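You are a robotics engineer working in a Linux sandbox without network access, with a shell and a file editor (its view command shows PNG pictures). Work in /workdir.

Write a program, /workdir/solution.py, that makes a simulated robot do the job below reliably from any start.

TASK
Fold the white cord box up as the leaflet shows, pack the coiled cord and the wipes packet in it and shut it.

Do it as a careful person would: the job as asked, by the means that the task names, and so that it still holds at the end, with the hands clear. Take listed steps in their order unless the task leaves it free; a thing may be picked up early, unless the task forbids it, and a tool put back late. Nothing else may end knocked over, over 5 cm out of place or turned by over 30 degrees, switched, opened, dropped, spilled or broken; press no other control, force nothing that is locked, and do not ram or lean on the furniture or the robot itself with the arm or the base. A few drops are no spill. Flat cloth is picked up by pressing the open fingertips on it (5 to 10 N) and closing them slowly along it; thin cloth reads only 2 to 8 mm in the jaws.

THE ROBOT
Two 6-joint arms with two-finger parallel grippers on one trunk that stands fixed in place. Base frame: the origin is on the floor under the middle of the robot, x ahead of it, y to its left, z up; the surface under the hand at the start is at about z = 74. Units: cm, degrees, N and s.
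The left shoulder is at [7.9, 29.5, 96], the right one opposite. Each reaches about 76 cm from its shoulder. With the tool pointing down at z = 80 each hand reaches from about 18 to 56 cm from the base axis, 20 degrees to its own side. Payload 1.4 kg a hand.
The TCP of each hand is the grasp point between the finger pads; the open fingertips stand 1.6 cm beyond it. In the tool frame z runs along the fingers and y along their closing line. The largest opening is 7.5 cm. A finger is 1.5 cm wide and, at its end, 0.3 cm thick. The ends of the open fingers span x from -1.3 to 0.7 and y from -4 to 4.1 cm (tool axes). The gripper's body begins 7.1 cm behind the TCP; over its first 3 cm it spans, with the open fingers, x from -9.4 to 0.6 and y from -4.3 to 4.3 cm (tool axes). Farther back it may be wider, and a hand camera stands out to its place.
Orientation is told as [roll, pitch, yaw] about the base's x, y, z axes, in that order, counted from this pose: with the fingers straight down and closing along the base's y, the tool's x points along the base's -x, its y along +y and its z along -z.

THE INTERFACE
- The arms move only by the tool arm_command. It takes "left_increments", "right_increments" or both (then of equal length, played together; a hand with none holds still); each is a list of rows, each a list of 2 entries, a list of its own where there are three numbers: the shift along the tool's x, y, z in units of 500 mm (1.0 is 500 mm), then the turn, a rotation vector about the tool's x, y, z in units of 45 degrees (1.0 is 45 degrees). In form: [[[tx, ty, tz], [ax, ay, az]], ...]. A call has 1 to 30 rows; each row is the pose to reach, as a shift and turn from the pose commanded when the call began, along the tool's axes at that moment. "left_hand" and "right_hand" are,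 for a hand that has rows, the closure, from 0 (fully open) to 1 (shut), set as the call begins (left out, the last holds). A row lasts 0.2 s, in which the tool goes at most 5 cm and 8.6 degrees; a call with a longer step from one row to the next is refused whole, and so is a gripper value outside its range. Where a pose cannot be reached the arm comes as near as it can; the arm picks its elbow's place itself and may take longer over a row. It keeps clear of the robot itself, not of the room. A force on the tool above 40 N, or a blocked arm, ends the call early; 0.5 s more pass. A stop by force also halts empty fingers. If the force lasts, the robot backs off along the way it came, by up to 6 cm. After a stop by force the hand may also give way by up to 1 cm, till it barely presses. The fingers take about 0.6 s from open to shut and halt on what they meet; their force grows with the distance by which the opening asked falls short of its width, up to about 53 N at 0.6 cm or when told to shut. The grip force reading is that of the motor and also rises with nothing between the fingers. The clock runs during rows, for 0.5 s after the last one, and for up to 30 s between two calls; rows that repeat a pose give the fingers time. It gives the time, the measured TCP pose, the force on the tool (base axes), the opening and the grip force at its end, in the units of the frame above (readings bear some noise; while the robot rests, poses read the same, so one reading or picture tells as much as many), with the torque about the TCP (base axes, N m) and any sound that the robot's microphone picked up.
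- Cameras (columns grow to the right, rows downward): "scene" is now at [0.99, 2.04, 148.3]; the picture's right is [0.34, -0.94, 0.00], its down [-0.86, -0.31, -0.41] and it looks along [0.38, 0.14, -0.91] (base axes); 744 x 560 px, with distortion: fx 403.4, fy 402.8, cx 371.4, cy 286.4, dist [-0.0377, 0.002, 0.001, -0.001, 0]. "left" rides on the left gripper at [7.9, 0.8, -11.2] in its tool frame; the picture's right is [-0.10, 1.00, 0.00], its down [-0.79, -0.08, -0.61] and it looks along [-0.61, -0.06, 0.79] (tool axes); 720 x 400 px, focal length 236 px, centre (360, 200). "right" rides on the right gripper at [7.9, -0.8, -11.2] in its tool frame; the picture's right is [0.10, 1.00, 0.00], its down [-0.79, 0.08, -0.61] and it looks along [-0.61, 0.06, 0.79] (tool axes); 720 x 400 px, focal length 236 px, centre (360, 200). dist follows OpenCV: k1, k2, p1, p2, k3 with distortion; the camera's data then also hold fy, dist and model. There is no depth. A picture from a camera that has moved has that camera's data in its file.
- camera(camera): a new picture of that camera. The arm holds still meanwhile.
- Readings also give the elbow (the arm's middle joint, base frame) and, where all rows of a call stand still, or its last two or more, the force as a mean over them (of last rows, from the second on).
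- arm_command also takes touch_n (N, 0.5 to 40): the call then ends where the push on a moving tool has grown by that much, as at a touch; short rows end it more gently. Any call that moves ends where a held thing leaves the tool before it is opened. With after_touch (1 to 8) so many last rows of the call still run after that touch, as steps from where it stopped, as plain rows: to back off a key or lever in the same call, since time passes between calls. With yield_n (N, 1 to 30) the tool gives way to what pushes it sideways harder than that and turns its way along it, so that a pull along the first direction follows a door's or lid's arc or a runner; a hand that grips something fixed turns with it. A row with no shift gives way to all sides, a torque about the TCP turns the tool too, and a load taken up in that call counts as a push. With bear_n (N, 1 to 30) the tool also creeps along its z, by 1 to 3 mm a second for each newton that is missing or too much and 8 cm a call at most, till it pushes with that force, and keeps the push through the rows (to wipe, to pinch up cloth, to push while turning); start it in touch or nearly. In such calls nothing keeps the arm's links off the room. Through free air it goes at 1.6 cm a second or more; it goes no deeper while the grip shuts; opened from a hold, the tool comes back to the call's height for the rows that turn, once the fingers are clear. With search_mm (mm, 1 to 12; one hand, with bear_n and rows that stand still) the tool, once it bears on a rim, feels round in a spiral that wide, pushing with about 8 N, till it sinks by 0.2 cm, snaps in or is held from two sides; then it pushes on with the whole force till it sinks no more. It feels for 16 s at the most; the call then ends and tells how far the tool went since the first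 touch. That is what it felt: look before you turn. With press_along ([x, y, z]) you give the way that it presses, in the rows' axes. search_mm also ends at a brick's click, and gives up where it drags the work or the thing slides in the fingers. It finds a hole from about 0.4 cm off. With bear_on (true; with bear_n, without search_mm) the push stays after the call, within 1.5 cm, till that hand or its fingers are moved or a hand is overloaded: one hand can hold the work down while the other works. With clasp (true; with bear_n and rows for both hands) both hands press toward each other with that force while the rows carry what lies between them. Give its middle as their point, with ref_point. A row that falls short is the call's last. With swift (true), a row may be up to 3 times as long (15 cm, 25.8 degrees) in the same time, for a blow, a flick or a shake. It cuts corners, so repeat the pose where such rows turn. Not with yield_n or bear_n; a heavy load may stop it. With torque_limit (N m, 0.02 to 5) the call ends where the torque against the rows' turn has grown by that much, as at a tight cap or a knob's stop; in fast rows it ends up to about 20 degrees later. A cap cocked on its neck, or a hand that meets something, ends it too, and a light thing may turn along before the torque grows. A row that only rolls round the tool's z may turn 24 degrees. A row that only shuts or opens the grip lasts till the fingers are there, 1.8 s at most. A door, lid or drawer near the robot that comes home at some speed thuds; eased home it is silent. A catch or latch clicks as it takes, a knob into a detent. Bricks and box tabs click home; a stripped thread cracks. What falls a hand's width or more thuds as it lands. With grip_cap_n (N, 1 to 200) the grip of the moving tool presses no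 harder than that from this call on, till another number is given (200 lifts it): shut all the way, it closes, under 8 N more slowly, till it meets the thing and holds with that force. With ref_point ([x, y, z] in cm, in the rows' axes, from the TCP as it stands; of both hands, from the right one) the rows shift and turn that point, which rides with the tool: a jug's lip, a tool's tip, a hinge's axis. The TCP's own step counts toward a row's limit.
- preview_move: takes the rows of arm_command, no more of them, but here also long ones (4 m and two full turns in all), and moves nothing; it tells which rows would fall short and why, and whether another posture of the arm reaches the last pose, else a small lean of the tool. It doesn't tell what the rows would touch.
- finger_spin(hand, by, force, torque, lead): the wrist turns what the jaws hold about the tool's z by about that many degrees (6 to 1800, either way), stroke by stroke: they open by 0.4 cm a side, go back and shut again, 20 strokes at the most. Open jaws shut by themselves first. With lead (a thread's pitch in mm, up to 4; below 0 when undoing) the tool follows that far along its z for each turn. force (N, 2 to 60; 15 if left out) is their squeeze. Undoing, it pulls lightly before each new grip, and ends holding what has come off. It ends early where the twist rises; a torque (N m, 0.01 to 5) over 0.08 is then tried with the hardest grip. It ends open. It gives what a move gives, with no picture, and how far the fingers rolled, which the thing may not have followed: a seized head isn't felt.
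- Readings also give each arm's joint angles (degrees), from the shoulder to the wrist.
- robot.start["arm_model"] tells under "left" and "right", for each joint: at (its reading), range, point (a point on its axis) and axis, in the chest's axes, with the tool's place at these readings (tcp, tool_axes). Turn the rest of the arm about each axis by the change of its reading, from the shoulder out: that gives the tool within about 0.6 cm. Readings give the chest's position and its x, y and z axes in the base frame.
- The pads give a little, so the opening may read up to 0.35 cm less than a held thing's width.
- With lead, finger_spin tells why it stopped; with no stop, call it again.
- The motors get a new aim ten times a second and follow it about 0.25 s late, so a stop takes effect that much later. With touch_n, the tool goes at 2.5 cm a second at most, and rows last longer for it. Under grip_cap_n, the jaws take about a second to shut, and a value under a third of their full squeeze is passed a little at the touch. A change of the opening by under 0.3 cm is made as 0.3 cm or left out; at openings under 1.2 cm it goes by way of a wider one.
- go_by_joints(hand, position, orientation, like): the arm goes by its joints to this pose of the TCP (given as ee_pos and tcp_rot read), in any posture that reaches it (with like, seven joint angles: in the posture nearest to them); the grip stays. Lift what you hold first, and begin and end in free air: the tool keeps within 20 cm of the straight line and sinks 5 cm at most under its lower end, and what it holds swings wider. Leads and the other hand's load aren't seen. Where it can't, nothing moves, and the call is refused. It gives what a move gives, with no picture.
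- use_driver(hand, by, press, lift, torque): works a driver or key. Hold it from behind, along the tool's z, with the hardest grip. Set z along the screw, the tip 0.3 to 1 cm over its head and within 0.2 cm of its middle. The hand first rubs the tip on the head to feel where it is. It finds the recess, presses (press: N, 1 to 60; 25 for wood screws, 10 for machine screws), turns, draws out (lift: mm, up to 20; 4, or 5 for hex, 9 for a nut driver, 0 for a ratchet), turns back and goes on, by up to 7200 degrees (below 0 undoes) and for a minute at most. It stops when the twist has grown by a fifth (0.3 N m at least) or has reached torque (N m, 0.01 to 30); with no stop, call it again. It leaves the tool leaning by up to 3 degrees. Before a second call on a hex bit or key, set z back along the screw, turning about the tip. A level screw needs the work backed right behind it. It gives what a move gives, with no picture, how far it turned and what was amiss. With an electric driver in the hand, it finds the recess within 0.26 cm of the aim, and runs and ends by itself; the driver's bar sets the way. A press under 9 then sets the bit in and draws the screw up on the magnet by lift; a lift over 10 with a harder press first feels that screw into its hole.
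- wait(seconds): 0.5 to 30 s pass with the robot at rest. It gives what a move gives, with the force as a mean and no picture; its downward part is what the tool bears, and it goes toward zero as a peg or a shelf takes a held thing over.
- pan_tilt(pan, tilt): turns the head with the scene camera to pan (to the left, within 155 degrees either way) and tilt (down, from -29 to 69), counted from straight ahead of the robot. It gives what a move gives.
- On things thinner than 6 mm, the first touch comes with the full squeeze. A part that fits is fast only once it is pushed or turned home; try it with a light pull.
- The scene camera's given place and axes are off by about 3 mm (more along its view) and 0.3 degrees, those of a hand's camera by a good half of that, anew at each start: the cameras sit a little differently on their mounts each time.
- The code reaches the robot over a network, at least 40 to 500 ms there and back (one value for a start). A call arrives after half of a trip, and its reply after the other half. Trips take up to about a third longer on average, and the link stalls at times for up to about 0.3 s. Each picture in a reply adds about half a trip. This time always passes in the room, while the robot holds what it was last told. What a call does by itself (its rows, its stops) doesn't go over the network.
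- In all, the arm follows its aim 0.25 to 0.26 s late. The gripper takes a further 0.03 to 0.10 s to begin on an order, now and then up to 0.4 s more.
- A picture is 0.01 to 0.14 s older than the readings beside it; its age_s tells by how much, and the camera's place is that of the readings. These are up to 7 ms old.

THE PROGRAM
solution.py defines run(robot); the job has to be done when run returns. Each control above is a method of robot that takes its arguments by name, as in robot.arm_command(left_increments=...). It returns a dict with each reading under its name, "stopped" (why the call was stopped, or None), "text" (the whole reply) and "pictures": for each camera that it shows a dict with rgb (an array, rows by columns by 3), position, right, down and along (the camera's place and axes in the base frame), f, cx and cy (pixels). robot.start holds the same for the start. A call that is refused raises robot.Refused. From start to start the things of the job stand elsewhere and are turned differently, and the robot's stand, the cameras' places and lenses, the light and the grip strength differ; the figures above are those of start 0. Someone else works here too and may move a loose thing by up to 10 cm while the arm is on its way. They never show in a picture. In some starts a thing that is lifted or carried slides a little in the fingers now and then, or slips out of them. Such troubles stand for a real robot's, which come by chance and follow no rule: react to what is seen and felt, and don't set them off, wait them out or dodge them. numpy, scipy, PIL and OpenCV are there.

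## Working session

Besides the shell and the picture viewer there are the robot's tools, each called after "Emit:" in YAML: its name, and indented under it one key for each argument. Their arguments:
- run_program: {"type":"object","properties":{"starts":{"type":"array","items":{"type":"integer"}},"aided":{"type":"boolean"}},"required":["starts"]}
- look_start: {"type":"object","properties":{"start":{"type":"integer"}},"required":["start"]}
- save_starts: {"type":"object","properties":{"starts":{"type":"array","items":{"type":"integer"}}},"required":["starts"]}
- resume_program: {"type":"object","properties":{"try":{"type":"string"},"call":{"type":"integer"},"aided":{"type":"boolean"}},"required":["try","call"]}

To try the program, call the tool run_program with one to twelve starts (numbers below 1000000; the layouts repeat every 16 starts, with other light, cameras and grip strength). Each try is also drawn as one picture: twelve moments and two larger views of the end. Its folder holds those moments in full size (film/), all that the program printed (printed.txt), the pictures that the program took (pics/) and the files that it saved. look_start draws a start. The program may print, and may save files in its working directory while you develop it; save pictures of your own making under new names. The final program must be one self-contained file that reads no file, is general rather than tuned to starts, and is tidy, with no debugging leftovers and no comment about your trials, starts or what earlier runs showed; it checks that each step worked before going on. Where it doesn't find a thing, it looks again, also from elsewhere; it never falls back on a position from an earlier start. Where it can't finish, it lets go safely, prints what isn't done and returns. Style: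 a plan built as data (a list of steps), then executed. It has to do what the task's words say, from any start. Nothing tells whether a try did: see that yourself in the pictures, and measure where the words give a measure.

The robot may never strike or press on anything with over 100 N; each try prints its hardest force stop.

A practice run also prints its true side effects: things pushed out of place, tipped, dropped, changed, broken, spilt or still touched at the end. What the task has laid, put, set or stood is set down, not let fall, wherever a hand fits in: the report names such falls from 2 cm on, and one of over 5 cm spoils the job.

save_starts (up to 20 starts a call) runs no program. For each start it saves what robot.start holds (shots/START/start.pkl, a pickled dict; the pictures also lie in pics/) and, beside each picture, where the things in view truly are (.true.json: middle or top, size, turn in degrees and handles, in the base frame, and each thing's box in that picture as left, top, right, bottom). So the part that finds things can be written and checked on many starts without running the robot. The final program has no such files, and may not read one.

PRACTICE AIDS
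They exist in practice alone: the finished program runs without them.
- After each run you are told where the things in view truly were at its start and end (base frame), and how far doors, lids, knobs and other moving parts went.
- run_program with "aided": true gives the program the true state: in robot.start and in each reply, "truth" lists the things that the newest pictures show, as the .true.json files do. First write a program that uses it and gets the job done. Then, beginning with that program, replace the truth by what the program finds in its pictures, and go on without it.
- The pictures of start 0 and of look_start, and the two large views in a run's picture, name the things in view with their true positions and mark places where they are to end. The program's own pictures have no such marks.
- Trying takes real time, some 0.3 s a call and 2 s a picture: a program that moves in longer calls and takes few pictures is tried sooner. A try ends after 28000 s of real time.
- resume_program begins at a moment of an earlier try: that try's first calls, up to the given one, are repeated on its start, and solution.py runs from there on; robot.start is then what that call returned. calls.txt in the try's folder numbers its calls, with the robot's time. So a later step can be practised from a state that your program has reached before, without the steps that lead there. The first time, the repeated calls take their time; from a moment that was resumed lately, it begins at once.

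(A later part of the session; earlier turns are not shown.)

View /workdir/v/a.png

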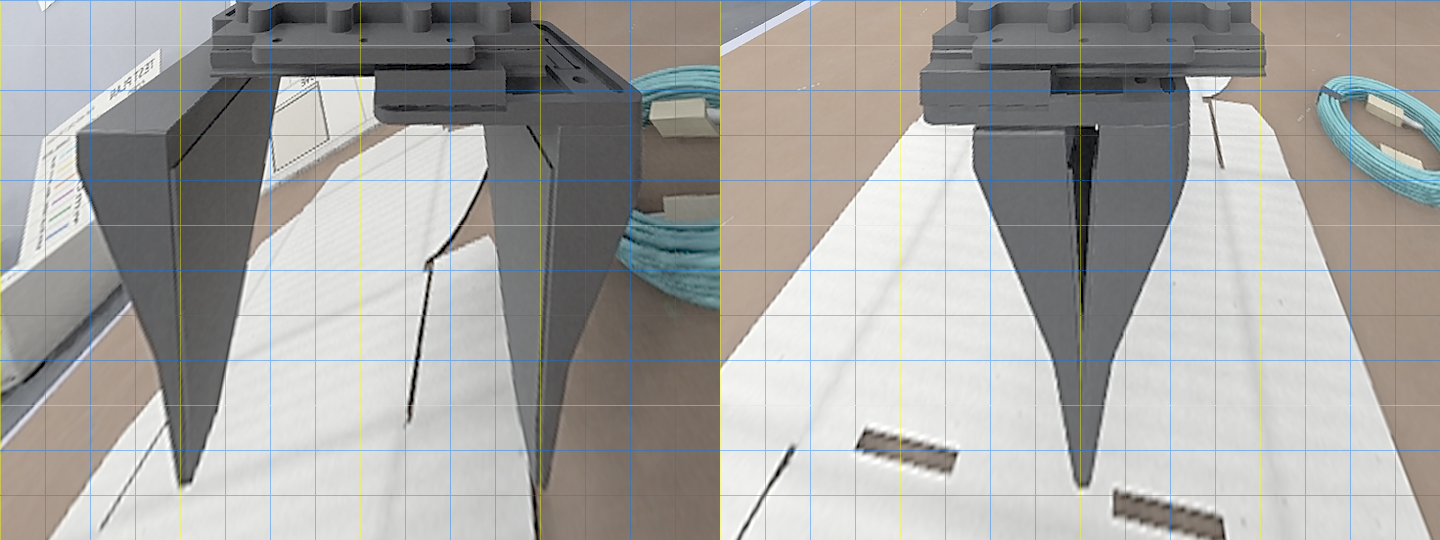

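```bash
mkdir -p /workdir/src; cd /workdir; cat > src/a_geom.py <<'E'
"""Fold the cord box as its leaflet shows, pack the cord and the wipes, and shut it."""
import cv2
import numpy as np
from scipy.ndimage import map_coordinates
from scipy.optimize import least_squares
from scipy.spatial.transform import Rotation

HANDS = ("left", "right")
SIGN = {"left": 1, "right": -1}
TABLE_Z = 74.0
TIP = 1.65                                  # fingertips beyond the TCP, cm
DOWN = np.diag([-1.0, 1.0, -1.0])           # tool axes with the fingers straight down


class Failure(Exception):
    """A step could not be done."""


# ---------------------------------------------------------------- poses (4 x 4, cm)

def turn(axis, degrees):
    """Rotation matrix about an axis."""
    x, y, z = np.asarray(axis, float) / np.linalg.norm(axis)
    k = np.array([[0, -z, y], [z, 0, -x], [-y, x, 0]])
    a = np.radians(degrees)
    return np.eye(3) + np.sin(a) * k + (1 - np.cos(a)) * k @ k


def from_rotvec(degrees):
    size = np.linalg.norm(degrees)
    return turn(degrees, size) if size > 1e-9 else np.eye(3)


def to_rotvec(matrix):
    return np.degrees(cv2.Rodrigues(np.ascontiguousarray(matrix))[0].ravel()) if np.trace(matrix) < 2.99 \
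        else np.degrees([matrix[2, 1] - matrix[1, 2], matrix[0, 2] - matrix[2, 0], matrix[1, 0] - matrix[0, 1]]) / 2


def pose(position=(0, 0, 0), rotation=None):
    out = np.eye(4)
    out[:3, 3] = position
    if rotation is not None:
        out[:3, :3] = rotation
    return out


def small_pose(x):
    """Pose from a rotation vector (degrees) and a shift."""
    return pose(x[3:6], from_rotvec(x[:3]))


def flat_pose(x, y, yaw, z=0.0):
    return pose((x, y, z), turn((0, 0, 1), yaw))


def hinge_pose(point, axis, degrees):
    rotation = turn(axis, degrees)
    return pose(point - rotation @ point, rotation)


def inverse(a):
    return pose(-a[:3, :3].T @ a[:3, 3], a[:3, :3].T)


def apply(a, points):
    return np.asarray(points, float) @ a[:3, :3].T + a[:3, 3]


def rpy(roll, pitch, yaw):
    return Rotation.from_euler("xyz", [roll, pitch, yaw], degrees=True).as_matrix() @ DOWN


def to_rpy(rotation):
    return Rotation.from_matrix(rotation @ DOWN).as_euler("xyz", degrees=True)


def between(a, b, step, swing):
    """Poses from a (left out) to b, at most step cm and swing degrees apart."""
    spin = to_rotvec(a[:3, :3].T @ b[:3, :3])
    shift = b[:3, 3] - a[:3, 3]
    n = max(1, int(np.ceil(max(np.linalg.norm(shift) / step, np.linalg.norm(spin) / swing) - 1e-6)))
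    return [pose(a[:3, 3] + shift * i / n, a[:3, :3] @ from_rotvec(spin * i / n)) for i in range(1, n + 1)]

E
cat > src/b_arm.py <<'E'

# ---------------------------------------------------------------- one arm

JOINTS = [0, 1, 3, 4, 5, 6]                 # the readings' joints that really move
FRICTION = np.array([0.40, 1.25, 0.85, 0.70, 0.62, 0.65])   # degrees a joint trails its command
TRAIL_BIAS = np.array([0.0, 0.0, -0.2, 0.0, 0.0, 0.0])
# Prior spread of: joint offsets (6), base turn and shift (6), tool turn and shift (6), backlash (6)
ERROR_SPREAD = np.array([2, 3, 3, 3, 3, 3, .7, 1.2, .7, 1.5, 1, 1, 1.5, .5, 2, .25, .25, .25, .25, .05, .05, .1, .1, .15])


class Arm:
    """Kinematics of one arm, and the learned difference between its readings and its true pose."""

    def __init__(self, side, start):
        model = start["arm_model"][side]
        chest = pose(start["chest position"], np.array(start["chest axes"], float).T)
        self.side = side
        self.zero = np.array(model["at"], float)[JOINTS]
        self.limits = np.array(model["range"], float)[JOINTS]
        self.points = apply(chest, np.array(model["point"])[JOINTS])
        self.axes = np.array(model["axis"], float)[JOINTS] @ chest[:3, :3].T
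        self.axes /= np.linalg.norm(self.axes, axis=1)[:, None]
        self.home = chest @ pose(model["tcp"], Rotation.from_matrix(np.array(model["tool_axes"]).T).as_matrix())
        self.cross = np.array([[[0, -z, y], [z, 0, -x], [-y, x, 0]] for x, y, z in self.axes])
        self.cross2 = self.cross @ self.cross
        self.error = np.zeros(len(ERROR_SPREAD))
        self.to_fingers = np.eye(4)         # from the tool as its camera implies it to the real fingers
        self.sightings = []
        self.play = np.zeros(6)             # the side, -1 to 1, from which each joint came
        self.lead = np.zeros(6)             # how far each joint's command is ahead of its aim
        self.q = None
        self.read(start)
        self.command = self.reading
        self.aim = self.q.copy()

    def read(self, reply):
        self.reading = pose(reply[self.side + "_ee_pos"], rpy(*reply[self.side + "_tcp_rot"]))
        q = self.solve(self.reading, np.array(reply[self.side + "_joint angles"], float)[JOINTS], margin=-9)[0]
        if self.q is not None:
            self.play = np.clip(self.play + (q - self.q) / 0.3, -1, 1)
        self.q = q
        self.width = reply[self.side + "_gripper_width"]
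        self.force = np.array(reply[self.side + "_ft_force"], float)

    def chain(self, q):
        """The nominal tool pose, and each joint's point and axis."""
        angles = np.radians(q - self.zero)
        turns = np.eye(3) + np.sin(angles)[:, None, None] * self.cross + (1 - np.cos(angles))[:, None, None] * self.cross2
        rotation, shift, points, axes = np.eye(3), np.zeros(3), [], []
        for point, axis, step in zip(self.points, self.axes, turns):
            points.append(rotation @ point + shift)
            axes.append(rotation @ axis)
            rotation = rotation @ step
            shift = points[-1] - rotation @ point
        return pose(shift, rotation) @ self.home, np.array(points), np.array(axes)

    def solve(self, target, seed, margin=2.5):
        """Joint angles for a nominal pose, and by how much (cm) they miss it."""
        q = np.array(seed, float)
        for _ in range(40):
            tool, points, axes = self.chain(q)
            gap = np.r_[target[:3, 3] - tool[:3, 3], 0.2 * to_rotvec(target[:3, :3] @ tool[:3, :3].T)]
            if np.linalg.norm(gap) < 2e-3:
                break
            jacobian = np.r_[np.radians(np.cross(axes, tool[:3, 3] - points).T), 0.2 * axes.T]
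            step = np.linalg.solve(jacobian.T @ jacobian + 1e-4 * np.eye(6), jacobian.T @ gap)
            moved = np.clip(q + step * min(1, 25 / np.abs(step).max()), self.limits[:, 0] + margin, self.limits[:, 1] - margin)
            if np.abs(moved - q).max() < 1e-3:
                break
            q = moved
        return q, np.linalg.norm(gap)

    def base_error(self, error):
        return pose(self.points[0]) @ small_pose(error[6:12]) @ pose(-self.points[0])

    def seen_pose(self, q, play, error):
        return self.base_error(error) @ self.chain(q + error[:6] - error[18:] * play)[0] @ small_pose(error[12:18])

    def true_pose(self):
        return self.seen_pose(self.q, self.play, self.error) @ self.to_fingers

    def joints_for(self, target, seed):
        """Joint readings at which the real fingers are at the target (backlash aside), and the miss."""
        nominal = inverse(self.base_error(self.error)) @ target @ inverse(small_pose(self.error[12:18]) @ self.to_fingers)
        offset = self.error[:6]
        self.limits += offset[:, None]
        q, miss = self.solve(nominal, seed + offset)
        self.limits -= offset[:, None]
        return q - offset, miss

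    def learn(self):
        """Fit the error model to all sightings: (joints, play, seen tool pose, weight matrix)."""
        def misfit(x):
            error = x * ERROR_SPREAD
            rows = [x]
            for q, play, seen, weight in self.sightings:
                gap = inverse(seen) @ self.seen_pose(q, play, error)
                rows.append(weight @ np.r_[to_rotvec(gap[:3, :3]), gap[:3, 3]])
            return np.concatenate(rows)
        fit = least_squares(misfit, self.error / ERROR_SPREAD, loss="soft_l1", f_scale=2.0, max_nfev=12)
        self.error = fit.x * ERROR_SPREAD

    def commands(self, path):
        """Nominal poses to command so that the real fingers follow the path in spite of joint friction."""
        out = []
        for target in path:
            q, miss = self.joints_for(target, self.aim)
            if miss > 0.25:
                raise Failure("the %s arm cannot reach %s" % (self.side, np.round(target[:3, 3], 1)))
            self.lead = np.clip(self.lead + (q - self.aim) * FRICTION / 0.15, -FRICTION, FRICTION)
            self.aim = q
            out.append(self.command_now())
        return out

    def command_now(self):
        q = self.aim + self.lead + TRAIL_BIAS + self.error[18:] * np.clip(self.lead / FRICTION, -1, 1)
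        return self.chain(np.clip(q, self.limits[:, 0] + 0.7, self.limits[:, 1] - 0.7))[0]

    def correct(self):
        """The next command that takes the joints from where they stick to their aim."""
        gap = self.aim + self.error[18:] * self.play - self.q
        for j in range(6):
            if abs(gap[j]) > 0.06:
                same_way = gap[j] * self.lead[j] > 0
                self.lead[j] = self.lead[j] + gap[j] if same_way else np.sign(gap[j]) * FRICTION[j] * 0.95
        self.lead = np.clip(self.lead, -2.5 * FRICTION, 2.5 * FRICTION)
        return self.command_now()

E
cat > src/c_card.py <<'E'

# ---------------------------------------------------------------- the card
# Box frame: origin on the table under the middle of the floor panel; u toward the lid, v to the left, w up.

CARD = 0.3


def mirrored(half):
    return half + [(u, -v) for u, v in reversed(half)]


def make_panels():
    """name: (parent, hinge point, hinge axis, outline while flat)"""
    panels = {
        "floor": (None, (0, 0), (1, 0), mirrored([(6.23, 8.42), (-6.27, 8.42)])),
        "front wall": ("floor", (-6.27, 0), (0, 1), mirrored([(-6.27, 8.55), (-11.0, 8.55)])),
        "wall top": ("front wall", (-11.0, 0), (0, 1), mirrored([(-11.0, 8.15), (-11.68, 8.15)])),
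        "inner wall": ("wall top", (-11.68, 0), (0, 1), mirrored(
            [(-11.68, 8.15), (-16.13, 7.9), (-16.13, 6.25), (-16.43, 6.1), (-16.43, 3.1), (-16.13, 2.95)])),
        "back wall": ("floor", (6.23, 0), (0, -1), mirrored([(10.92, 8.42), (6.23, 8.42)])),
        "lid": ("back wall", (10.92, 0), (0, -1), mirrored([(22.5, 7.95), (10.92, 7.95)])),
        "lid flap": ("lid", (22.5, 0), (0, -1), mirrored([(26.55, 6.33), (22.5, 7.53)])),
    }
    for side, s in SIGN.items():
        def outline(points):
            return [(u, s * v) for u, v in points][::s]
        panels[side + " side"] = ("floor", (0, s * 8.42), (s, 0), outline(
            [(5.9, 8.42), (5.9, 13.12), (-5.92, 13.12), (-5.92, 8.42)]))
        panels[side + " front ear"] = (side + " side", (-5.92, 0), (0, 1), outline(
            [(-5.92, 8.7), (-5.92, 12.96), (-9.75, 12.96), (-11.85, 11.92), (-11.85, 8.7)]))
        panels[side + " back ear"] = (side + " side", (5.9, 0), (0, -1), outline(
            [(11.54, 8.7), (11.54, 11.93), (9.45, 12.96), (5.9, 12.96), (5.9, 8.7)]))
        panels[side + " lid wing"] = ("lid", (0, s * 7.95), (s, 0), outline(
            [(22.0, 7.95), (20.52, 11.9), (16.15, 11.9), (14.3, 11.05), (12.55, 9.75), (11.85, 8.7), (11.65, 7.95)]))
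    return panels


PANELS = make_panels()


def panel_poses(angles):
    """Where each panel is in the box frame at these fold angles (degrees; left out: flat)."""
    poses = {}
    for name, (parent, point, axis, _) in PANELS.items():
        poses[name] = np.eye(4) if parent is None else \
            poses[parent] @ hinge_pose(np.array([*point, CARD / 2]), (*axis, 0), angles.get(name, 0.0))
    return poses


def rim_samples(spacing=0.45):
    """Points along the blank's cut edge: panel name -> (points, outward normals)."""
    outlines = {name: np.array(panel[3], np.float32) for name, panel in PANELS.items()}
    samples = {}
    for name, outline in outlines.items():
        points, normals = [], []
        for a, b in zip(outline, np.roll(outline, -1, axis=0)):
            length = float(np.linalg.norm(b - a))
            along = (b - a) / length
            normal = np.array([along[1], -along[0]])
            for s in np.arange(0.3, length - 0.25, spacing):
                beyond = tuple(float(x) for x in a + along * s + 0.1 * normal)
                if all(cv2.pointPolygonTest(other, beyond, False) < 0 for other in outlines.values()):
                    points.append([*(a + along * s), CARD * 2 / 3])
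                    normals.append([*normal, 0])
        if points:
            samples[name] = np.array(points, float), np.array(normals, float)
    return samples


RIM = rim_samples()

E
cat > src/d_see.py <<'E'

# ---------------------------------------------------------------- pictures

class View:
    """A picture, its camera, and which pixels look like card or like the mat."""

    def __init__(self, picture):
        axes = np.array([picture["right"], picture["down"], picture["along"]], float).T
        self.pose = pose(picture["position"], Rotation.from_matrix(axes).as_matrix())
        self.focal = np.array([picture["f"], picture.get("fy", picture["f"])], float)
        self.centre = np.array([picture["cx"], picture["cy"]], float)
        self.dist = np.array(picture.get("dist", np.zeros(5)), float)
        self.rgb = np.asarray(picture["rgb"])
        image = self.rgb.astype(np.float32)
        self.grey = (image[..., 1] + image[..., 2]) / 2
        smooth = cv2.GaussianBlur(image, (0, 0), 0.8)
        self.colour = smooth / np.percentile(smooth.reshape(-1, 3), 96, axis=0)
        red, green, blue = self.colour.transpose(2, 0, 1)
        self.mat = ((red > 1.2 * blue) & (red > 0.2) & (green < 0.75)).astype(np.float32)
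        self.card = (self.colour.min(axis=2) > 0.6).astype(np.float32)

    def distort(self, x, y):
        k1, k2, p1, p2, k3 = self.dist
        r = np.minimum(x * x + y * y, 4.0)
        gain = 1 + r * (k1 + r * (k2 + r * k3))
        return x * gain + 2 * p1 * x * y + p2 * (r + 2 * x * x), y * gain + p1 * (r + 2 * y * y) + 2 * p2 * x * y

    def project(self, points, camera=None):
        local = apply(inverse(self.pose if camera is None else camera), points)
        depth = np.maximum(local[..., 2], 0.5)
        return np.stack(self.distort(local[..., 0] / depth, local[..., 1] / depth), -1) * self.focal + self.centre

    def on_plane(self, pixels, z):
        """The points at height z that these pixels show."""
        seen = (np.asarray(pixels, float) - self.centre) / self.focal
        ideal = seen.copy()
        for _ in range(6):
            ideal += seen - np.stack(self.distort(ideal[..., 0], ideal[..., 1]), -1)
        rays = np.concatenate([ideal, np.ones(ideal.shape[:-1] + (1,))], -1) @ self.pose[:3, :3].T
        return self.pose[:3, 3] + rays * ((z - self.pose[2, 3]) / rays[..., 2])[..., None]

    def sample(self, image, pixels):
        return map_coordinates(image, [pixels[..., 1], pixels[..., 0]], order=1, mode="nearest")

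    def inside(self, pixels, border=1):
        height, width = self.grey.shape
        return ((pixels > border) & (pixels < (width - 1 - border, height - 1 - border))).all(axis=-1)

    def find_edges(self, pixels, normals, reach):
        """Along each normal, the nearby step from card to mat: (offset in pixels, found)."""
        steps = np.arange(-reach - 4, reach + 4.01, 0.5)
        line = pixels[:, None] + normals[:, None] * steps[None, :, None]
        grey = self.sample(self.grey, line)
        drop = (grey[:, 6:-10] - grey[:, 10:-6]) * (self.sample(self.card, line)[:, 2:-14] > 0.5) \
            * (self.sample(self.mat, line)[:, 14:-2] > 0.5) * self.inside(line)[:, 8:-8]
        best = drop.argmax(axis=1)
        rows = np.arange(len(best))
        window = best[:, None] + np.arange(2, 15)
        slope = np.maximum(-np.diff(grey[rows[:, None], window], axis=1), 0) ** 2 + 1e-9
        offset = (slope * (steps[window[:, :-1]] + 0.25)).sum(axis=1) / slope.sum(axis=1)
        return offset, drop[rows, best] > 15


def rim_points(angles, names=None):
    """Points on the card's cut edge in the box frame, with a second point along the edge and a third outside it."""
    poses = panel_poses(angles)
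    parts = [[apply(poses[name], points + 0.05 * shift) for shift in (0, np.cross(normals, (0, 0, 1)), normals)]
             for name, (points, normals) in RIM.items() if names is None or name in names]
    return np.concatenate(parts, axis=1)


def fit_edges(view, draw, spread, reaches):
    """Fit parameters x (prior: 0 +- spread) so that the pixels draw(x) lie on the card's edge.

    Gives x, its information matrix and the number of edge points that agree."""
    x = np.zeros(len(spread))
    for reach in reaches:
        pixels, along, outside = draw(x)
        along = along - pixels
        normals = np.c_[along[:, 1], -along[:, 0]] / (np.linalg.norm(along, axis=1)[:, None] + 1e-9)
        normals *= np.sign(((outside - pixels) * normals).sum(axis=1))[:, None]
        offset, found = view.find_edges(pixels, normals, reach)
        edge, normals = (pixels + normals * offset[:, None])[found], normals[found]
        noise = max(0.5, reach / 4)

        def misfit(x):
            return np.r_[((draw(x)[0][found] - edge) * normals).sum(axis=1) / noise, x / spread]
        fit = least_squares(misfit, x, loss="cauchy", x_scale=spread, max_nfev=15)
        x = fit.x
    return x, fit.jac.T @ fit.jac, int((np.abs(fit.fun[:found.sum()]) < 2).sum())

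E
cat > src/e_rig.py <<'E'

# ---------------------------------------------------------------- both arms and the cameras

def finger_pose(tip, rotation, offset=(0, 0, 0)):
    """Tool pose that puts the fingertips' middle (plus an offset in tool axes) at a point."""
    return pose(np.asarray(tip, float) - rotation @ (np.array([0, 0, TIP]) + offset), rotation)


class Rig:
    """Moves the real fingers to poses in the room, and takes pictures."""

    def __init__(self, robot):
        self.robot = robot
        self.arms = {side: Arm(side, robot.start) for side in HANDS}
        self.target = {side: arm.true_pose() for side, arm in self.arms.items()}
        self.reply = robot.start

    def take(self, reply):
        self.reply = reply
        for arm in self.arms.values():
            arm.read(reply)

    def send(self, commands, grips=None, **options):
        """Play lists of nominal poses, one list a hand."""
        count = max(len(rows) for rows in commands.values())
        rows = {side: poses + poses[-1:] * (count - len(poses)) for side, poses in commands.items()}
        last = {side: self.arms[side].command for side in rows}
        fine = {side: [] for side in rows}
        for i in range(count):
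            parts = {side: between(last[side], rows[side][i], 4.8, 8.2) for side in rows}
            for side, part in parts.items():
                fine[side] += part + part[-1:] * (max(map(len, parts.values())) - len(part))
                last[side] = rows[side][i]
        for first in range(0, len(next(iter(fine.values()))), 30):
            call = dict(options)
            for side, poses in fine.items():
                steps = [inverse(self.arms[side].command) @ row for row in poses[first:first + 30]]
                call[side + "_increments"] = [[(step[:3, 3] / 50).tolist(), (to_rotvec(step[:3, :3]) / 45).tolist()]
                                              for step in steps]
                if grips and side in grips:
                    call[side + "_hand"] = float(np.clip(1 - grips[side] / 7.5, 0, 1))
                self.arms[side].command = poses[first:first + 30][-1]
            self.take(self.robot.arm_command(**call))
            if self.reply["stopped"] or "out of reach" in self.reply["text"]:
                note = self.reply["stopped"] or [line for line in self.reply["text"].split("\n") if "out of reach" in line][0]
                for side in fine:
                    arm = self.arms[side]
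                    arm.command, arm.aim, arm.lead = arm.reading, arm.q.copy(), np.zeros(6)
                    self.target[side] = arm.true_pose()
                raise Failure("a move was cut short: " + str(note))

    def move(self, ways, grips=None, step=2.5, swing=6.0, rest=0, **options):
        """Take each hand through its list of poses. grips: opening in cm, set as the move begins."""
        commands = {}
        for side, way in ways.items():
            path = []
            for target in way:
                path += between(path[-1] if path else self.target[side], target, step, swing)
            commands[side] = self.arms[side].commands(path)
            commands[side] += commands[side][-1:] * rest
            self.target[side] = way[-1]
        self.send(commands, grips, **options)

    def grip(self, grips, **options):
        self.send({side: [self.arms[side].command] * 3 for side in grips}, grips, **options)

    def settle(self, *sides, within=0.08):
        """In free air, nudge the joints till the fingertips are at their target."""
        for _ in range(5):
            off = [side for side in sides if np.linalg.norm(self.tip_error(side)) > within]
            if not off:
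                break
            self.send({side: [self.arms[side].correct()] * 2 for side in off})

    def tip_error(self, side):
        return apply(self.arms[side].true_pose(), (0, 0, TIP)) - apply(self.target[side], (0, 0, TIP))

    def view(self, camera):
        return View(self.robot.camera(camera=camera)["pictures"][camera])

    def sight(self, side, points, coarse=True):
        """Take a hand picture of known edge points in the room and keep it as a sighting of that hand."""
        arm = self.arms[side]
        self.take(self.robot.wait(seconds=0.5))
        view = self.view(side)
        mount = inverse(arm.reading) @ view.pose
        guess = arm.seen_pose(arm.q, arm.play, arm.error)
        x, information, agreeing = fit_edges(
            view, lambda x: view.project(points, guess @ small_pose(x) @ mount),
            np.array([4, 4, 4, 1, 1, 1.0]), (30, 20, 10, 5, 3, 2) if coarse else (10, 5, 3, 2))
        if agreeing < 40:
            return None
        covariance = 4 * np.linalg.inv(information) + np.diag([0.12, 0.12, 0.12, 0.05, 0.05, 0.05]) ** 2
        arm.sightings.append((arm.q, arm.play, guess @ small_pose(x), np.linalg.cholesky(np.linalg.inv(covariance)).T))
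        arm.learn()
        return x

E
cat > src/x_common.py <<'E'

import pickle, time
np.set_printoptions(precision=2, suppress=True, linewidth=200)
SHORT={'left side':'Ls','right side':'Rs','left front ear':'Lf','right front ear':'Rf','left back ear':'Lb','right back ear':'Rb','front wall':'F','wall top':'T','inner wall':'I','back wall':'B','lid':'D','left lid wing':'Lw','right lid wing':'Rw','lid flap':'P'}
def truth_box(truth):
    T={t['name'][15:]:t for t in truth if t['name'].startswith('white cord box')}
    a=[];b=[]
    for n,p in (('left side',(0,8.42)),('right side',(0,-8.42)),('front wall',(-6.27,0)),('back wall',(6.23,0))):
        if n in T: a.append(p);b.append(T[n]['pivot'][:2])
    a.append((0,0));b.append(T['']['centre'][:2])
    a=np.array(a);b=np.array(b);A=a-a.mean(0);B=b-b.mean(0)
    yaw=np.degrees(np.arctan2((A[:,0]*B[:,1]-A[:,1]*B[:,0]).sum(),(A*B).sum()))
    c=b.mean(0)-turn((0,0,1),yaw)[:2,:2]@a.mean(0)
    return c[0],c[1],yaw
def tell(rig,label=''):
    tr=rig.reply.get('truth')
    s=label
    if tr:
        T={t['name'][15:]:t for t in tr if t['name'].startswith('white cord box')}
        s+=' | '+' '.join('%s%.0f'%(SHORT[n],T[n]['now']) for n in SHORT if n in T and abs(T[n]['now'])>0.6)
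        if '' in T: s+=' | box %s %.1f tilt %s'%(T['']['centre'],truth_box(tr)[2],T['']['tilt'])
    snd=[l for l in rig.reply['text'].split('\n') if 'sound' in l or 'heard' in l]
    print(s,*snd)
def hand(rig,side,box):
    a=rig.arms[side]
    return '%s tip %s err %s F %s w %.2f'%(side[0],apply(inverse(box)@a.true_pose(),(0,0,TIP)),box[:3,:3].T@rig.tip_error(side),a.force.round(0),a.width)
def calibrate(rig,robot):
    rig.move({s:[pose((30,35*SIGN[s],100),DOWN)] for s in HANDS},{s:7.5 for s in HANDS},step=4)
    rig.take(robot.pan_tilt(pan=3,tilt=60))
    rig.view('scene');rig.take(robot.wait(seconds=0.5))
    x,y,yaw=truth_box(rig.reply['truth']); box=flat_pose(x,y,yaw,TABLE_Z)
    pts=apply(box,rim_points({}))
    for side in HANDS:
        s=SIGN[side]
        for i,(tip,o) in enumerate((((2,6,9),(0,0,0)),((6,10,4),(-35,0,0)),((-3,9,4),(-25,-10,-40)),((2,2,4),(-20,0,30)),((-4,3,4),(-10,-15,0)),((9,6,4),(-10,-20,-20)))):
            rig.move({side:[box@finger_pose((tip[0],s*tip[1],tip[2]),rpy(s*o[0],o[1],s*o[2]))]},step=4)
            print(side,rig.sight(side,pts,coarse=i<1))
        print(rig.arms[side].error)
        rig.move({side:[box@finger_pose((0,s*16,12),DOWN)]},{side:0},step=4)
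    rig.view('scene')
    return box
def save_state(rig,box):
    pickle.dump((rig.arms,rig.target,box),open('state.pkl','wb'))
E
cat > body.py <<'E'
def run(robot):
    rig=Rig(robot)
    box=calibrate(rig,robot)
    rng=np.random.default_rng(0)
    for k in range(8):
        T={s:[box@finger_pose(np.array([0,12*SIGN[s],6])+rng.normal(size=3)*[1,.3][k%2],rpy(-20*SIGN[s],0,0))] for s in HANDS}
        rig.move(T,step=1.0)
        e=[rig.tip_error(s) for s in HANDS];t=rig.reply['time']
        rig.settle(*HANDS)
        print(*e,'->',*[rig.tip_error(s) for s in HANDS],'%.1f'%(rig.reply['time']-t))
    tell(rig)
E
cat > mk.sh <<'E'
cat src/a_geom.py src/b_arm.py src/c_card.py src/d_see.py src/e_rig.py src/x_common.py body.py > solution.py; python3 -c "import solution"
E
sh mk.sh
```

```text
(no output)
```

Emit:
run_program:
  starts: [4]
  aided: true

```text
start 4: the program ran to its end; ended at 94 s after 89 calls; force stops 0; side effects: none; picture: runs/008_start4/film.png
truly, at the start (base frame, cm): white cord box middle [37.6, 4.7, 74.1], turned -91.0 degrees; coiled cord middle [48.0, 26.0, 74.8], turned 103.0 degrees; white cord box inside top [37.8, 4.7, 74.3], turned -91.0 degrees; wipes packet middle [33.4, -21.0, 74.8], turned 142.0 degrees; white cord box right front ear middle [28.6, -6.0, 74.1], turned to -0.0 degrees (shut 90.0, open 0.0); white cord box right side middle [37.5, -6.1, 74.1], turned to -0.0 degrees (shut 90.0, open 0.0); white cord box right back ear middle [46.0, -6.1, 74.1], turned to 0.0 degrees (shut 90.0, open 0.0); white cord box front wall middle [29.0, 4.8, 74.1], turned to -0.0 degrees (shut 90.0, open 0.0); white cord box left front ear middle [28.9, 15.5, 74.1], turned to -0.0 degrees (shut 90.0, open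 0.0); white cord box wall top middle [26.3, 4.8, 74.1], turned to -0.0 degrees (shut 90.0, open 0.0); white cord box inner wall middle [23.6, 4.8, 74.1], turned to 0.0 degrees (shut 90.0, open 0.0); white cord box left side middle [37.7, 15.5, 74.1], turned to -0.0 degrees (shut 90.0, open 0.0); white cord box back wall middle [46.2, 4.6, 74.1], turned to -0.0 degrees (shut 90.0, open 0.0); white cord box right lid wing middle [54.5, -5.2, 74.1], turned to 0.0 degrees (shut 90.0, open 0.0); white cord box left back ear middle [46.3, 15.3, 74.1], turned to 0.0 degrees (shut 90.0, open 0.0); white cord box lid middle [54.3, 4.5, 74.1], turned to -0.0 degrees (shut 90.0, open 0.0)
truly, at the end (base frame, cm): white cord box middle [37.6, 4.7, 74.1], turned -91.0 degrees; coiled cord middle [48.0, 26.0, 74.8], turned 103.0 degrees; white cord box inside top [37.8, 4.7, 74.3], turned -91.0 degrees; wipes packet middle [33.4, -21.0, 74.8], turned 142.0 degrees; white cord box left side middle [37.7, 15.5, 74.1], turned to -0.0 degrees (shut 90.0, open 0.0); white cord box right side middle [37.5, -6.1, 74.1], turned to -0.0 degrees (shut 90.0, open 0.0); white cord box left back ear middle [46.3, 15.3, 74.1], turned to 0.0 degrees (shut 90.0, open 0.0); white cord box right front ear middle [28.6, -6.0, 74.1], turned to -0.0 degrees (shut 90.0, open 0.0); white cord box left front ear middle [28.9, 15.5, 74.1], turned to -0.0 degrees (shut 90.0, open 0.0); white cord box right back ear middle [46.0, -6.1, 74.1], turned to 0.0 degrees (shut 90.0, open 0.0); white cord box front wall middle [29.0, 4.8, 74.1], turned to -0.0 degrees (shut 90.0, open 0.0); white cord box back wall middle [46.2, 4.6, 74.1], turned to -0.0 degrees (shut 90.0, open 0.0); white cord box wall top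 middle [26.3, 4.8, 74.1], turned to -0.0 degrees (shut 90.0, open 0.0); white cord box left lid wing middle [54.7, 14.2, 74.1], turned to 0.0 degrees (shut 90.0, open 0.0); white cord box right lid wing middle [54.5, -5.2, 74.1], turned to 0.0 degrees (shut 90.0, open 0.0); white cord box inner wall middle [23.6, 4.8, 74.1], turned to 0.0 degrees (shut 90.0, open 0.0)
truly, parts that move: white cord box right front ear turns from 90 (shut) to 0 (open) degrees: -0 at the start, -0 to -0 on the way, -0 at the end; white cord box right side turns from 90 (shut) to 0 (open) degrees: -0 at the start, -0 to -0 on the way, -0 at the end; white cord box right back ear turns from 90 (shut) to 0 (open) degrees: 0 at the start, 0 to 0 on the way, 0 at the end; white cord box front wall turns from 90 (shut) to 0 (open) degrees: -0 at the start, -0 to -0 on the way, -0 at the end; white cord box left front ear turns from 90 (shut) to 0 (open) degrees: -0 at the start, -0 to -0 on the way, -0 at the end; white cord box wall top turns from 90 (shut) to 0 (open) degrees: -0 at the start, -0 to -0 on the way, -0 at the end; white cord box inner wall turns from 90 (shut) to 0 (open) degrees: 0 at the start, 0 to 0 on the way, 0 at the end; white cord box left side turns from 90 (shut) to 0 (open) degrees: -0 at the start, -0 to -0 on the way, -0 at the end
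left [-2.85  1.81  5.21 -0.43  0.71 -0.04]
left [-0.15  0.24 -0.09  0.1  -0.2   0.32]
left [ 0.12  0.22 -0.04  0.02  0.1   0.02]
left [-0.3   0.05  0.08 -0.09  0.3   0.02]
left [-0.21  0.06  0.09 -0.04 -0.07 -0.04]
left [-0.19  0.1  -0.11  0.03  0.04 -0.07]
[ 0.59 -0.54  0.84  2.66  1.86 -3.58  0.21  0.11 -0.07  1.54 -0.49 -0.21  0.05 -0.14  1.06 -0.14  0.07 -0.14  0.14  0.03 -0.01  0.01 -0.    0.  ]
right [ 1.84  1.48 -2.85 -0.39 -0.73  0.11]
right [-0.06  0.22  0.19  0.08  0.03  0.03]
right [ 0.03  0.21  0.27  0.04 -0.42 -0.01]
right [ 0.39  0.06  0.01 -0.2  -0.18  0.04]
right [ 0.28  0.28 -0.23  0.05 -0.03  0.06]
right [ 0.41  0.23  0.17  0.12 -0.18 -0.07]
[-0.21 -0.54  1.52  1.94 -0.05 -2.12 -0.58 -0.56 -0.03  1.63  0.51 -0.44 -0.19 -0.05 -0.87  0.25 -0.01 -0.31  0.05  0.02  0.    0.04 -0.03  0.05]
[-0.3   0.37 -0.19] [-0.39 -0.52 -0.16] -> [-0.12  0.1  -0.09] [ 0.03 -0.04 -0.04] 5.1
[-0.1   0.07  0.12] [-0.11 -0.21 -0.05] -> [0.26 0.03 0.08] [-0.02  0.13  0.  ] 4.8
[-0.25  0.14 -0.04] [-0.04 -0.01 -0.13] -> [0.   0.08 0.02] [-0.09  0.04 -0.05] 4.8
[ 0.34 -0.13 -0.09] [ 0.05 -0.03 -0.12] -> [ 0.01 -0.04 -0.01] [-0.14 -0.03 -0.11] 4.8
[ 0.15 -0.01 -0.08] [-0.14 -0.06  0.01] -> [ 0.09 -0.08  0.04] [ 0.03 -0.07 -0.13] 4.8
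[ 0.06 -0.02 -0.04] [ 0.04 -0.03 -0.12] -> [-0.02 -0.02 -0.04] [-0.04  0.05 -0.03] 2.8
[-0.01  0.03 -0.  ] [ 0.31 -0.06 -0.05] -> [-0.07  0.01 -0.  ] [-0.11  0.01  0.02] 4.8
[-0.01  0.17 -0.11] [-0.26 -0.05 -0.08] -> [ 0.   -0.03 -0.06] [-0.02 -0.13 -0.11] 4.8
 |  | box [37.6, 4.7, 74.1] -0.8 tilt 0
```

```bash
cd /workdir; cat >> src/x_common.py <<'E'
class Counted:
    def __init__(s,robot,n=0): s.r=robot;s.n=n;s.start=robot.start;s.Refused=robot.Refused
    def __getattr__(s,k):
        f=getattr(s.r,k)
        def g(**kw):
            s.n+=1
            return f(**kw)
        return g
def checkpoint(rig,name,extra):
    rig.take(rig.robot.wait(seconds=0.5))
    st=dict(arms={s:a.__dict__ for s,a in rig.arms.items()},target=rig.target,extra=extra,n=rig.robot.n)
    pickle.dump(st,open('ck_%s.pkl'%name,'wb'))
def restore(robot):
    import base64,zlib
    st=pickle.loads(zlib.decompress(base64.b64decode(STATE)))
    rig=Rig.__new__(Rig);rig.robot=Counted(robot,st['n']);rig.arms={};rig.target=st['target'];rig.reply=robot.start
    for s,d in st['arms'].items():
        rig.arms[s]=Arm.__new__(Arm);rig.arms[s].__dict__.update(d)
    return rig,st['extra']
E
cat > mk.sh <<'E'
# mk.sh [checkpoint file]
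cat src/a_geom.py src/b_arm.py src/c_card.py src/d_see.py src/e_rig.py src/x_common.py body.py > solution.py
python3 - "$1" <<'P'
import sys,base64,zlib,pickle
f=sys.argv[1]
if f:
    b=open(f,'rb').read();print('resume at call',pickle.loads(b)['n'])
    open('solution.py','a').write('\nSTATE=%r\n'%base64.b64encode(zlib.compress(b)))
else: open('solution.py','a').write('\nSTATE=None\n')
P
python3 -c "import solution"
E
cat > body.py <<'E'
def run(robot):
    if STATE: rig,box=restore(robot)
    else:
        rig=Rig(Counted(robot));box=calibrate(rig,rig.robot);checkpoint(rig,'cal',box)
    def P(tip,o): return box@finger_pose(tip,rpy(*o))
    def go(side,tip,o,step=1.0,say=True,**kw):
        rig.move({side:[P(tip,o)]},step=step,**kw)
        if say: tell(rig,str(np.round(tip,1))+' '+hand(rig,side,box))
    go('right',(0,-4,3),(25,0,0),3);rig.settle('right')
    for w in (0.6,0.3,0,-0.4,-0.8): go('right',(0,-4,w),(25,0,0),.3)
    o=(-50,0,0)
    go('left',(0,15,2),o,3);rig.settle('left')
    for w in (0.3,0,-0.3): go('left',(0,15,w),o,.3)
    for v in (14,13.3,12.8,12.3,11.8,11.0): go('left',(0,v,-0.2),o,.3)
    rig.view('left');rig.view('scene')
    checkpoint(rig,'a',box)
E
sh mk.sh
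```

```text
(no output)
```

Emit:
run_program:
  starts: [4]
  aided: true

```text
start 4: the program ran to its end; ended at 79 s after 73 calls; force stops 0; side effects: cord box is still touched; cord box left side is still touched; picture: runs/009_start4/film.png
truly, at the start (base frame, cm): white cord box middle [37.6, 4.7, 74.1], turned -91.0 degrees; coiled cord middle [48.0, 26.0, 74.8], turned 103.0 degrees; white cord box inside top [37.8, 4.7, 74.3], turned -91.0 degrees; wipes packet middle [33.4, -21.0, 74.8], turned 142.0 degrees; white cord box right front ear middle [28.6, -6.0, 74.1], turned to -0.0 degrees (shut 90.0, open 0.0); white cord box right side middle [37.5, -6.1, 74.1], turned to -0.0 degrees (shut 90.0, open 0.0); white cord box right back ear middle [46.0, -6.1, 74.1], turned to 0.0 degrees (shut 90.0, open 0.0); white cord box front wall middle [29.0, 4.8, 74.1], turned to -0.0 degrees (shut 90.0, open 0.0); white cord box left front ear middle [28.9, 15.5, 74.1], turned to -0.0 degrees (shut 90.0, open 0.0); white cord box wall top middle [26.3, 4.8, 74.1], turned to -0.0 degrees (shut 90.0, open 0.0); white cord box inner wall middle [23.6, 4.8, 74.1], turned to 0.0 degrees (shut 90.0, open 0.0); white cord box left side middle [37.7, 15.5, 74.1], turned to -0.0 degrees (shut 90.0, open 0.0); white cord box back wall middle [46.2, 4.6, 74.1], turned to -0.0 degrees (shut 90.0, open 0.0); white cord box right lid wing middle [54.5, -5.2, 74.1], turned to 0.0 degrees (shut 90.0, open 0.0); white cord box left back ear middle [46.3, 15.3, 74.1], turned to 0.0 degrees (shut 90.0, open 0.0); white cord box lid middle [54.3, 4.5, 74.1], turned to -0.0 degrees (shut 90.0, open 0.0)
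truly, at the end (base frame, cm): white cord box middle [37.6, 4.7, 74.1], turned -91.0 degrees; coiled cord middle [48.0, 26.0, 74.8], turned 103.0 degrees; white cord box inside top [37.8, 4.7, 74.3], turned -91.0 degrees; wipes packet middle [33.4, -21.0, 74.8], turned 142.0 degrees; white cord box left side middle [37.7, 15.4, 74.1], turned to -0.0 degrees (shut 90.0, open 0.0); white cord box right side middle [37.5, -6.1, 74.1], turned to 0.0 degrees (shut 90.0, open 0.0); white cord box left back ear middle [46.3, 15.3, 74.2], turned to 0.1 degrees (shut 90.0, open 0.0); white cord box front wall middle [29.0, 4.8, 74.1], turned to 0.0 degrees (shut 90.0, open 0.0); white cord box back wall middle [46.2, 4.6, 74.1], turned to 0.0 degrees (shut 90.0, open 0.0); white cord box left front ear middle [28.9, 15.5, 74.2], turned to 0.0 degrees (shut 90.0, open 0.0); white cord box right back ear middle [46.0, -6.2, 74.2], turned to 0.0 degrees (shut 90.0, open 0.0); white cord box right front ear middle [28.6, -6.0, 74.2], turned to 0.0 degrees (shut 90.0, open 0.0); white cord box wall top middle [26.3, 4.8, 74.2], turned to -0.0 degrees (shut 90.0, open 0.0); white cord box inner wall middle [23.6, 4.8, 74.2], turned to -0.0 degrees (shut 90.0, open 0.0); white cord box left lid wing middle [54.7, 14.2, 74.2], turned to -0.0 degrees (shut 90.0, open 0.0); white cord box lid middle [54.3, 4.5, 74.2], turned to -0.0 degrees (shut 90.0, open 0.0)
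truly, parts that move: white cord box right front ear turns from 90 (shut) to 0 (open) degrees: -0 at the start, -0 to -0 on the way, 0 at the end; white cord box right side turns from 90 (shut) to 0 (open) degrees: -0 at the start, -0 to -0 on the way, 0 at the end; white cord box right back ear turns from 90 (shut) to 0 (open) degrees: 0 at the start, 0 to 0 on the way, 0 at the end; white cord box front wall turns from 90 (shut) to 0 (open) degrees: -0 at the start, -0 to -0 on the way, 0 at the end; white cord box left front ear turns from 90 (shut) to 0 (open) degrees: -0 at the start, -0 to -0 on the way, 0 at the end; white cord box wall top turns from 90 (shut) to 0 (open) degrees: -0 at the start, -0 to -0 on the way, -0 at the end; white cord box inner wall turns from 90 (shut) to 0 (open) degrees: 0 at the start, 0 to 0 on the way, -0 at the end; white cord box left side turns from 90 (shut) to 0 (open) degrees: -0 at the start, -0 to -0 on the way, -0 at the end
  1.67 -0.5  -0.2   0.08 -0.13  1.1  -0.11  0.06 -0.17  0.12  0.03 -0.    0.02 -0.    0.01]
right [ 1.8   1.54 -2.81 -0.42 -0.77  0.13]
right [0.   0.17 0.12 0.1  0.1  0.03]
right [-0.01  0.33  0.22  0.1  -0.41  0.01]
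right [ 0.43 -0.03 -0.01 -0.13 -0.18  0.01]
right [ 0.25  0.25 -0.16  0.03 -0.02  0.03]
right [ 0.36  0.18  0.17  0.1  -0.14 -0.06]
[-0.18 -0.71  1.76  1.8  -0.09 -2.07 -0.63 -0.55 -0.02  1.73  0.49 -0.39 -0.16 -0.05 -0.87  0.27 -0.   -0.25  0.05  0.02  0.    0.   -0.02  0.05]
[ 0 -4  3] r tip [-0.71 -4.96  2.52] err [-0.71 -0.96 -0.48] F [1. 0. 1.] w 0.00 |  | box [37.6, 4.7, 74.1] -0.8 tilt 0
[ 0.  -4.   0.6] r tip [-0.16 -3.99  0.62] err [-0.16  0.01  0.02] F [2. 0. 3.] w 0.00 |  | box [37.6, 4.7, 74.1] -0.8 tilt 0
[ 0.  -4.   0.3] r tip [-0.16 -3.97  0.37] err [-0.16  0.03  0.07] F [0. 0. 3.] w 0.00 |  | box [37.6, 4.7, 74.1] -0.8 tilt 0
[ 0 -4  0] r tip [-0.17 -3.94  0.34] err [-0.17  0.06  0.34] F [ 1. -1.  5.] w 0.00 |  | box [37.6, 4.7, 74.1] -0.8 tilt 0
[ 0.  -4.  -0.4] r tip [-0.18 -3.93  0.27] err [-0.18  0.07  0.67] F [-3. -3.  8.] w 0.00 |  | box [37.6, 4.7, 74.1] -0.8 tilt 0
[ 0.  -4.  -0.8] r tip [-0.21 -3.91  0.24] err [-0.21  0.09  1.04] F [-3. -4. 10.] w 0.00 |  | box [37.6, 4.7, 74.1] -0.8 tilt 0
[ 0 15  2] l tip [-0.06 15.48  1.54] err [-0.06  0.48 -0.46] F [-4. -2.  1.] w 0.00 |  | box [37.6, 4.7, 74.1] -0.8 tilt 0
[ 0.  15.   0.3] l tip [ 0.07 15.09  0.29] err [ 0.07  0.09 -0.01] F [-4. -2.  3.] w 0.00 |  | box [37.6, 4.7, 74.1] -0.8 tilt 0
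[ 0 15  0] l tip [ 0.18 15.12  0.13] err [0.18 0.12 0.13] F [-5. -3.  6.] w 0.00 |  | box [37.6, 4.7, 74.1] -0.8 tilt 0
[ 0.  15.  -0.3] l tip [ 0.21 15.11  0.1 ] err [0.21 0.11 0.4 ] F [-6. -2.  7.] w 0.00 |  | box [37.6, 4.7, 74.1] -0.8 tilt 0
[ 0.  14.  -0.2] l tip [ 0.19 14.37  0.19] err [0.19 0.37 0.39] F [ 2.  3. -1.] w 0.00 |  | box [37.6, 4.7, 74.1] -0.8 tilt 0
[ 0.  13.3 -0.2] l tip [ 0.33 13.73  0.18] err [0.33 0.43 0.38] F [ 4.  4. -2.] w 0.00 |  | box [37.6, 4.7, 74.1] -0.8 tilt 0
[ 0.  12.8 -0.2] l tip [ 0.32 13.24  0.18] err [0.32 0.44 0.38] F [5. 7. 0.] w 0.00 |  | box [37.6, 4.7, 74.1] -0.8 tilt 0
[ 0.  12.3 -0.2] l tip [ 0.33 13.07  0.2 ] err [0.33 0.77 0.4 ] F [ 4.  8. -1.] w 0.00 |  | box [37.6, 4.7, 74.1] -0.8 tilt 0
[ 0.  11.8 -0.2] l tip [ 0.63 13.    0.17] err [0.63 1.2  0.37] F [ 4. 11.  1.] w 0.00 |  | box [37.6, 4.7, 74.1] -0.8 tilt 0
[ 0.  11.  -0.2] l tip [ 0.89 12.9   0.18] err [0.89 1.9  0.38] F [ 2. 14.  2.] w 0.00 |  | box [37.6, 4.7, 74.1] -0.6 tilt 0
```

```bash
cd /workdir; cat > head.py <<'E'
def run(robot):
    global rig,box
    if STATE: rig,box=restore(robot)
    else:
        rig=Rig(Counted(robot));box=calibrate(rig,rig.robot);checkpoint(rig,'cal',box)
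    try: exp()
    except Failure as e: print('FAIL',e);tell(rig)
def P(tip,o): return box@finger_pose(tip,rpy(*o))
def go(side,tip,o,step=1.0,say=True,**kw):
    rig.move({side:[P(tip,o)]},step=step,**kw)
    if say: tell(rig,str(np.round(tip,1))+' '+hand(rig,side,box))
def wait(t): rig.take(rig.robot.wait(seconds=t));tell(rig,'wait %g'%t)
def pol(r,a): return r*np.cos(np.radians(a)),r*np.sin(np.radians(a))
E
sed -i 's/src\/x_common.py body.py/src\/x_common.py head.py body.py/' mk.sh
sed -i "s/s+=' | box %s %.1f tilt %s'.*/s+=' | %.1f %.1f %.1f y%.1f t%s'%(*T['']['centre'],truth_box(tr)[2],T['']['tilt'])/" src/x_common.py
cat > body.py <<'E'
def exp():
    o=(-50,0,0)
    go('left',(0,12.0,-0.2),o,.3)
    for a in (4,8,14,22,30,40):
        x,z=pol(3.7,a); go('left',(0,8.42+x,0.15+z),o,.3)
    rig.view('left')
    for a in (50,65,80,90):
        x,z=pol(3.7,a); go('left',(0,8.42+x,0.15+z),o,.3)
    rig.view('left');rig.view('scene')
    checkpoint(rig,'b',box)
    go('left',(0,14,4.5),o,.5)
    wait(1);wait(5);wait(20)
E
sh mk.sh runs/009_start4/ck_a.pkl
```

```text
resume at call 73
```

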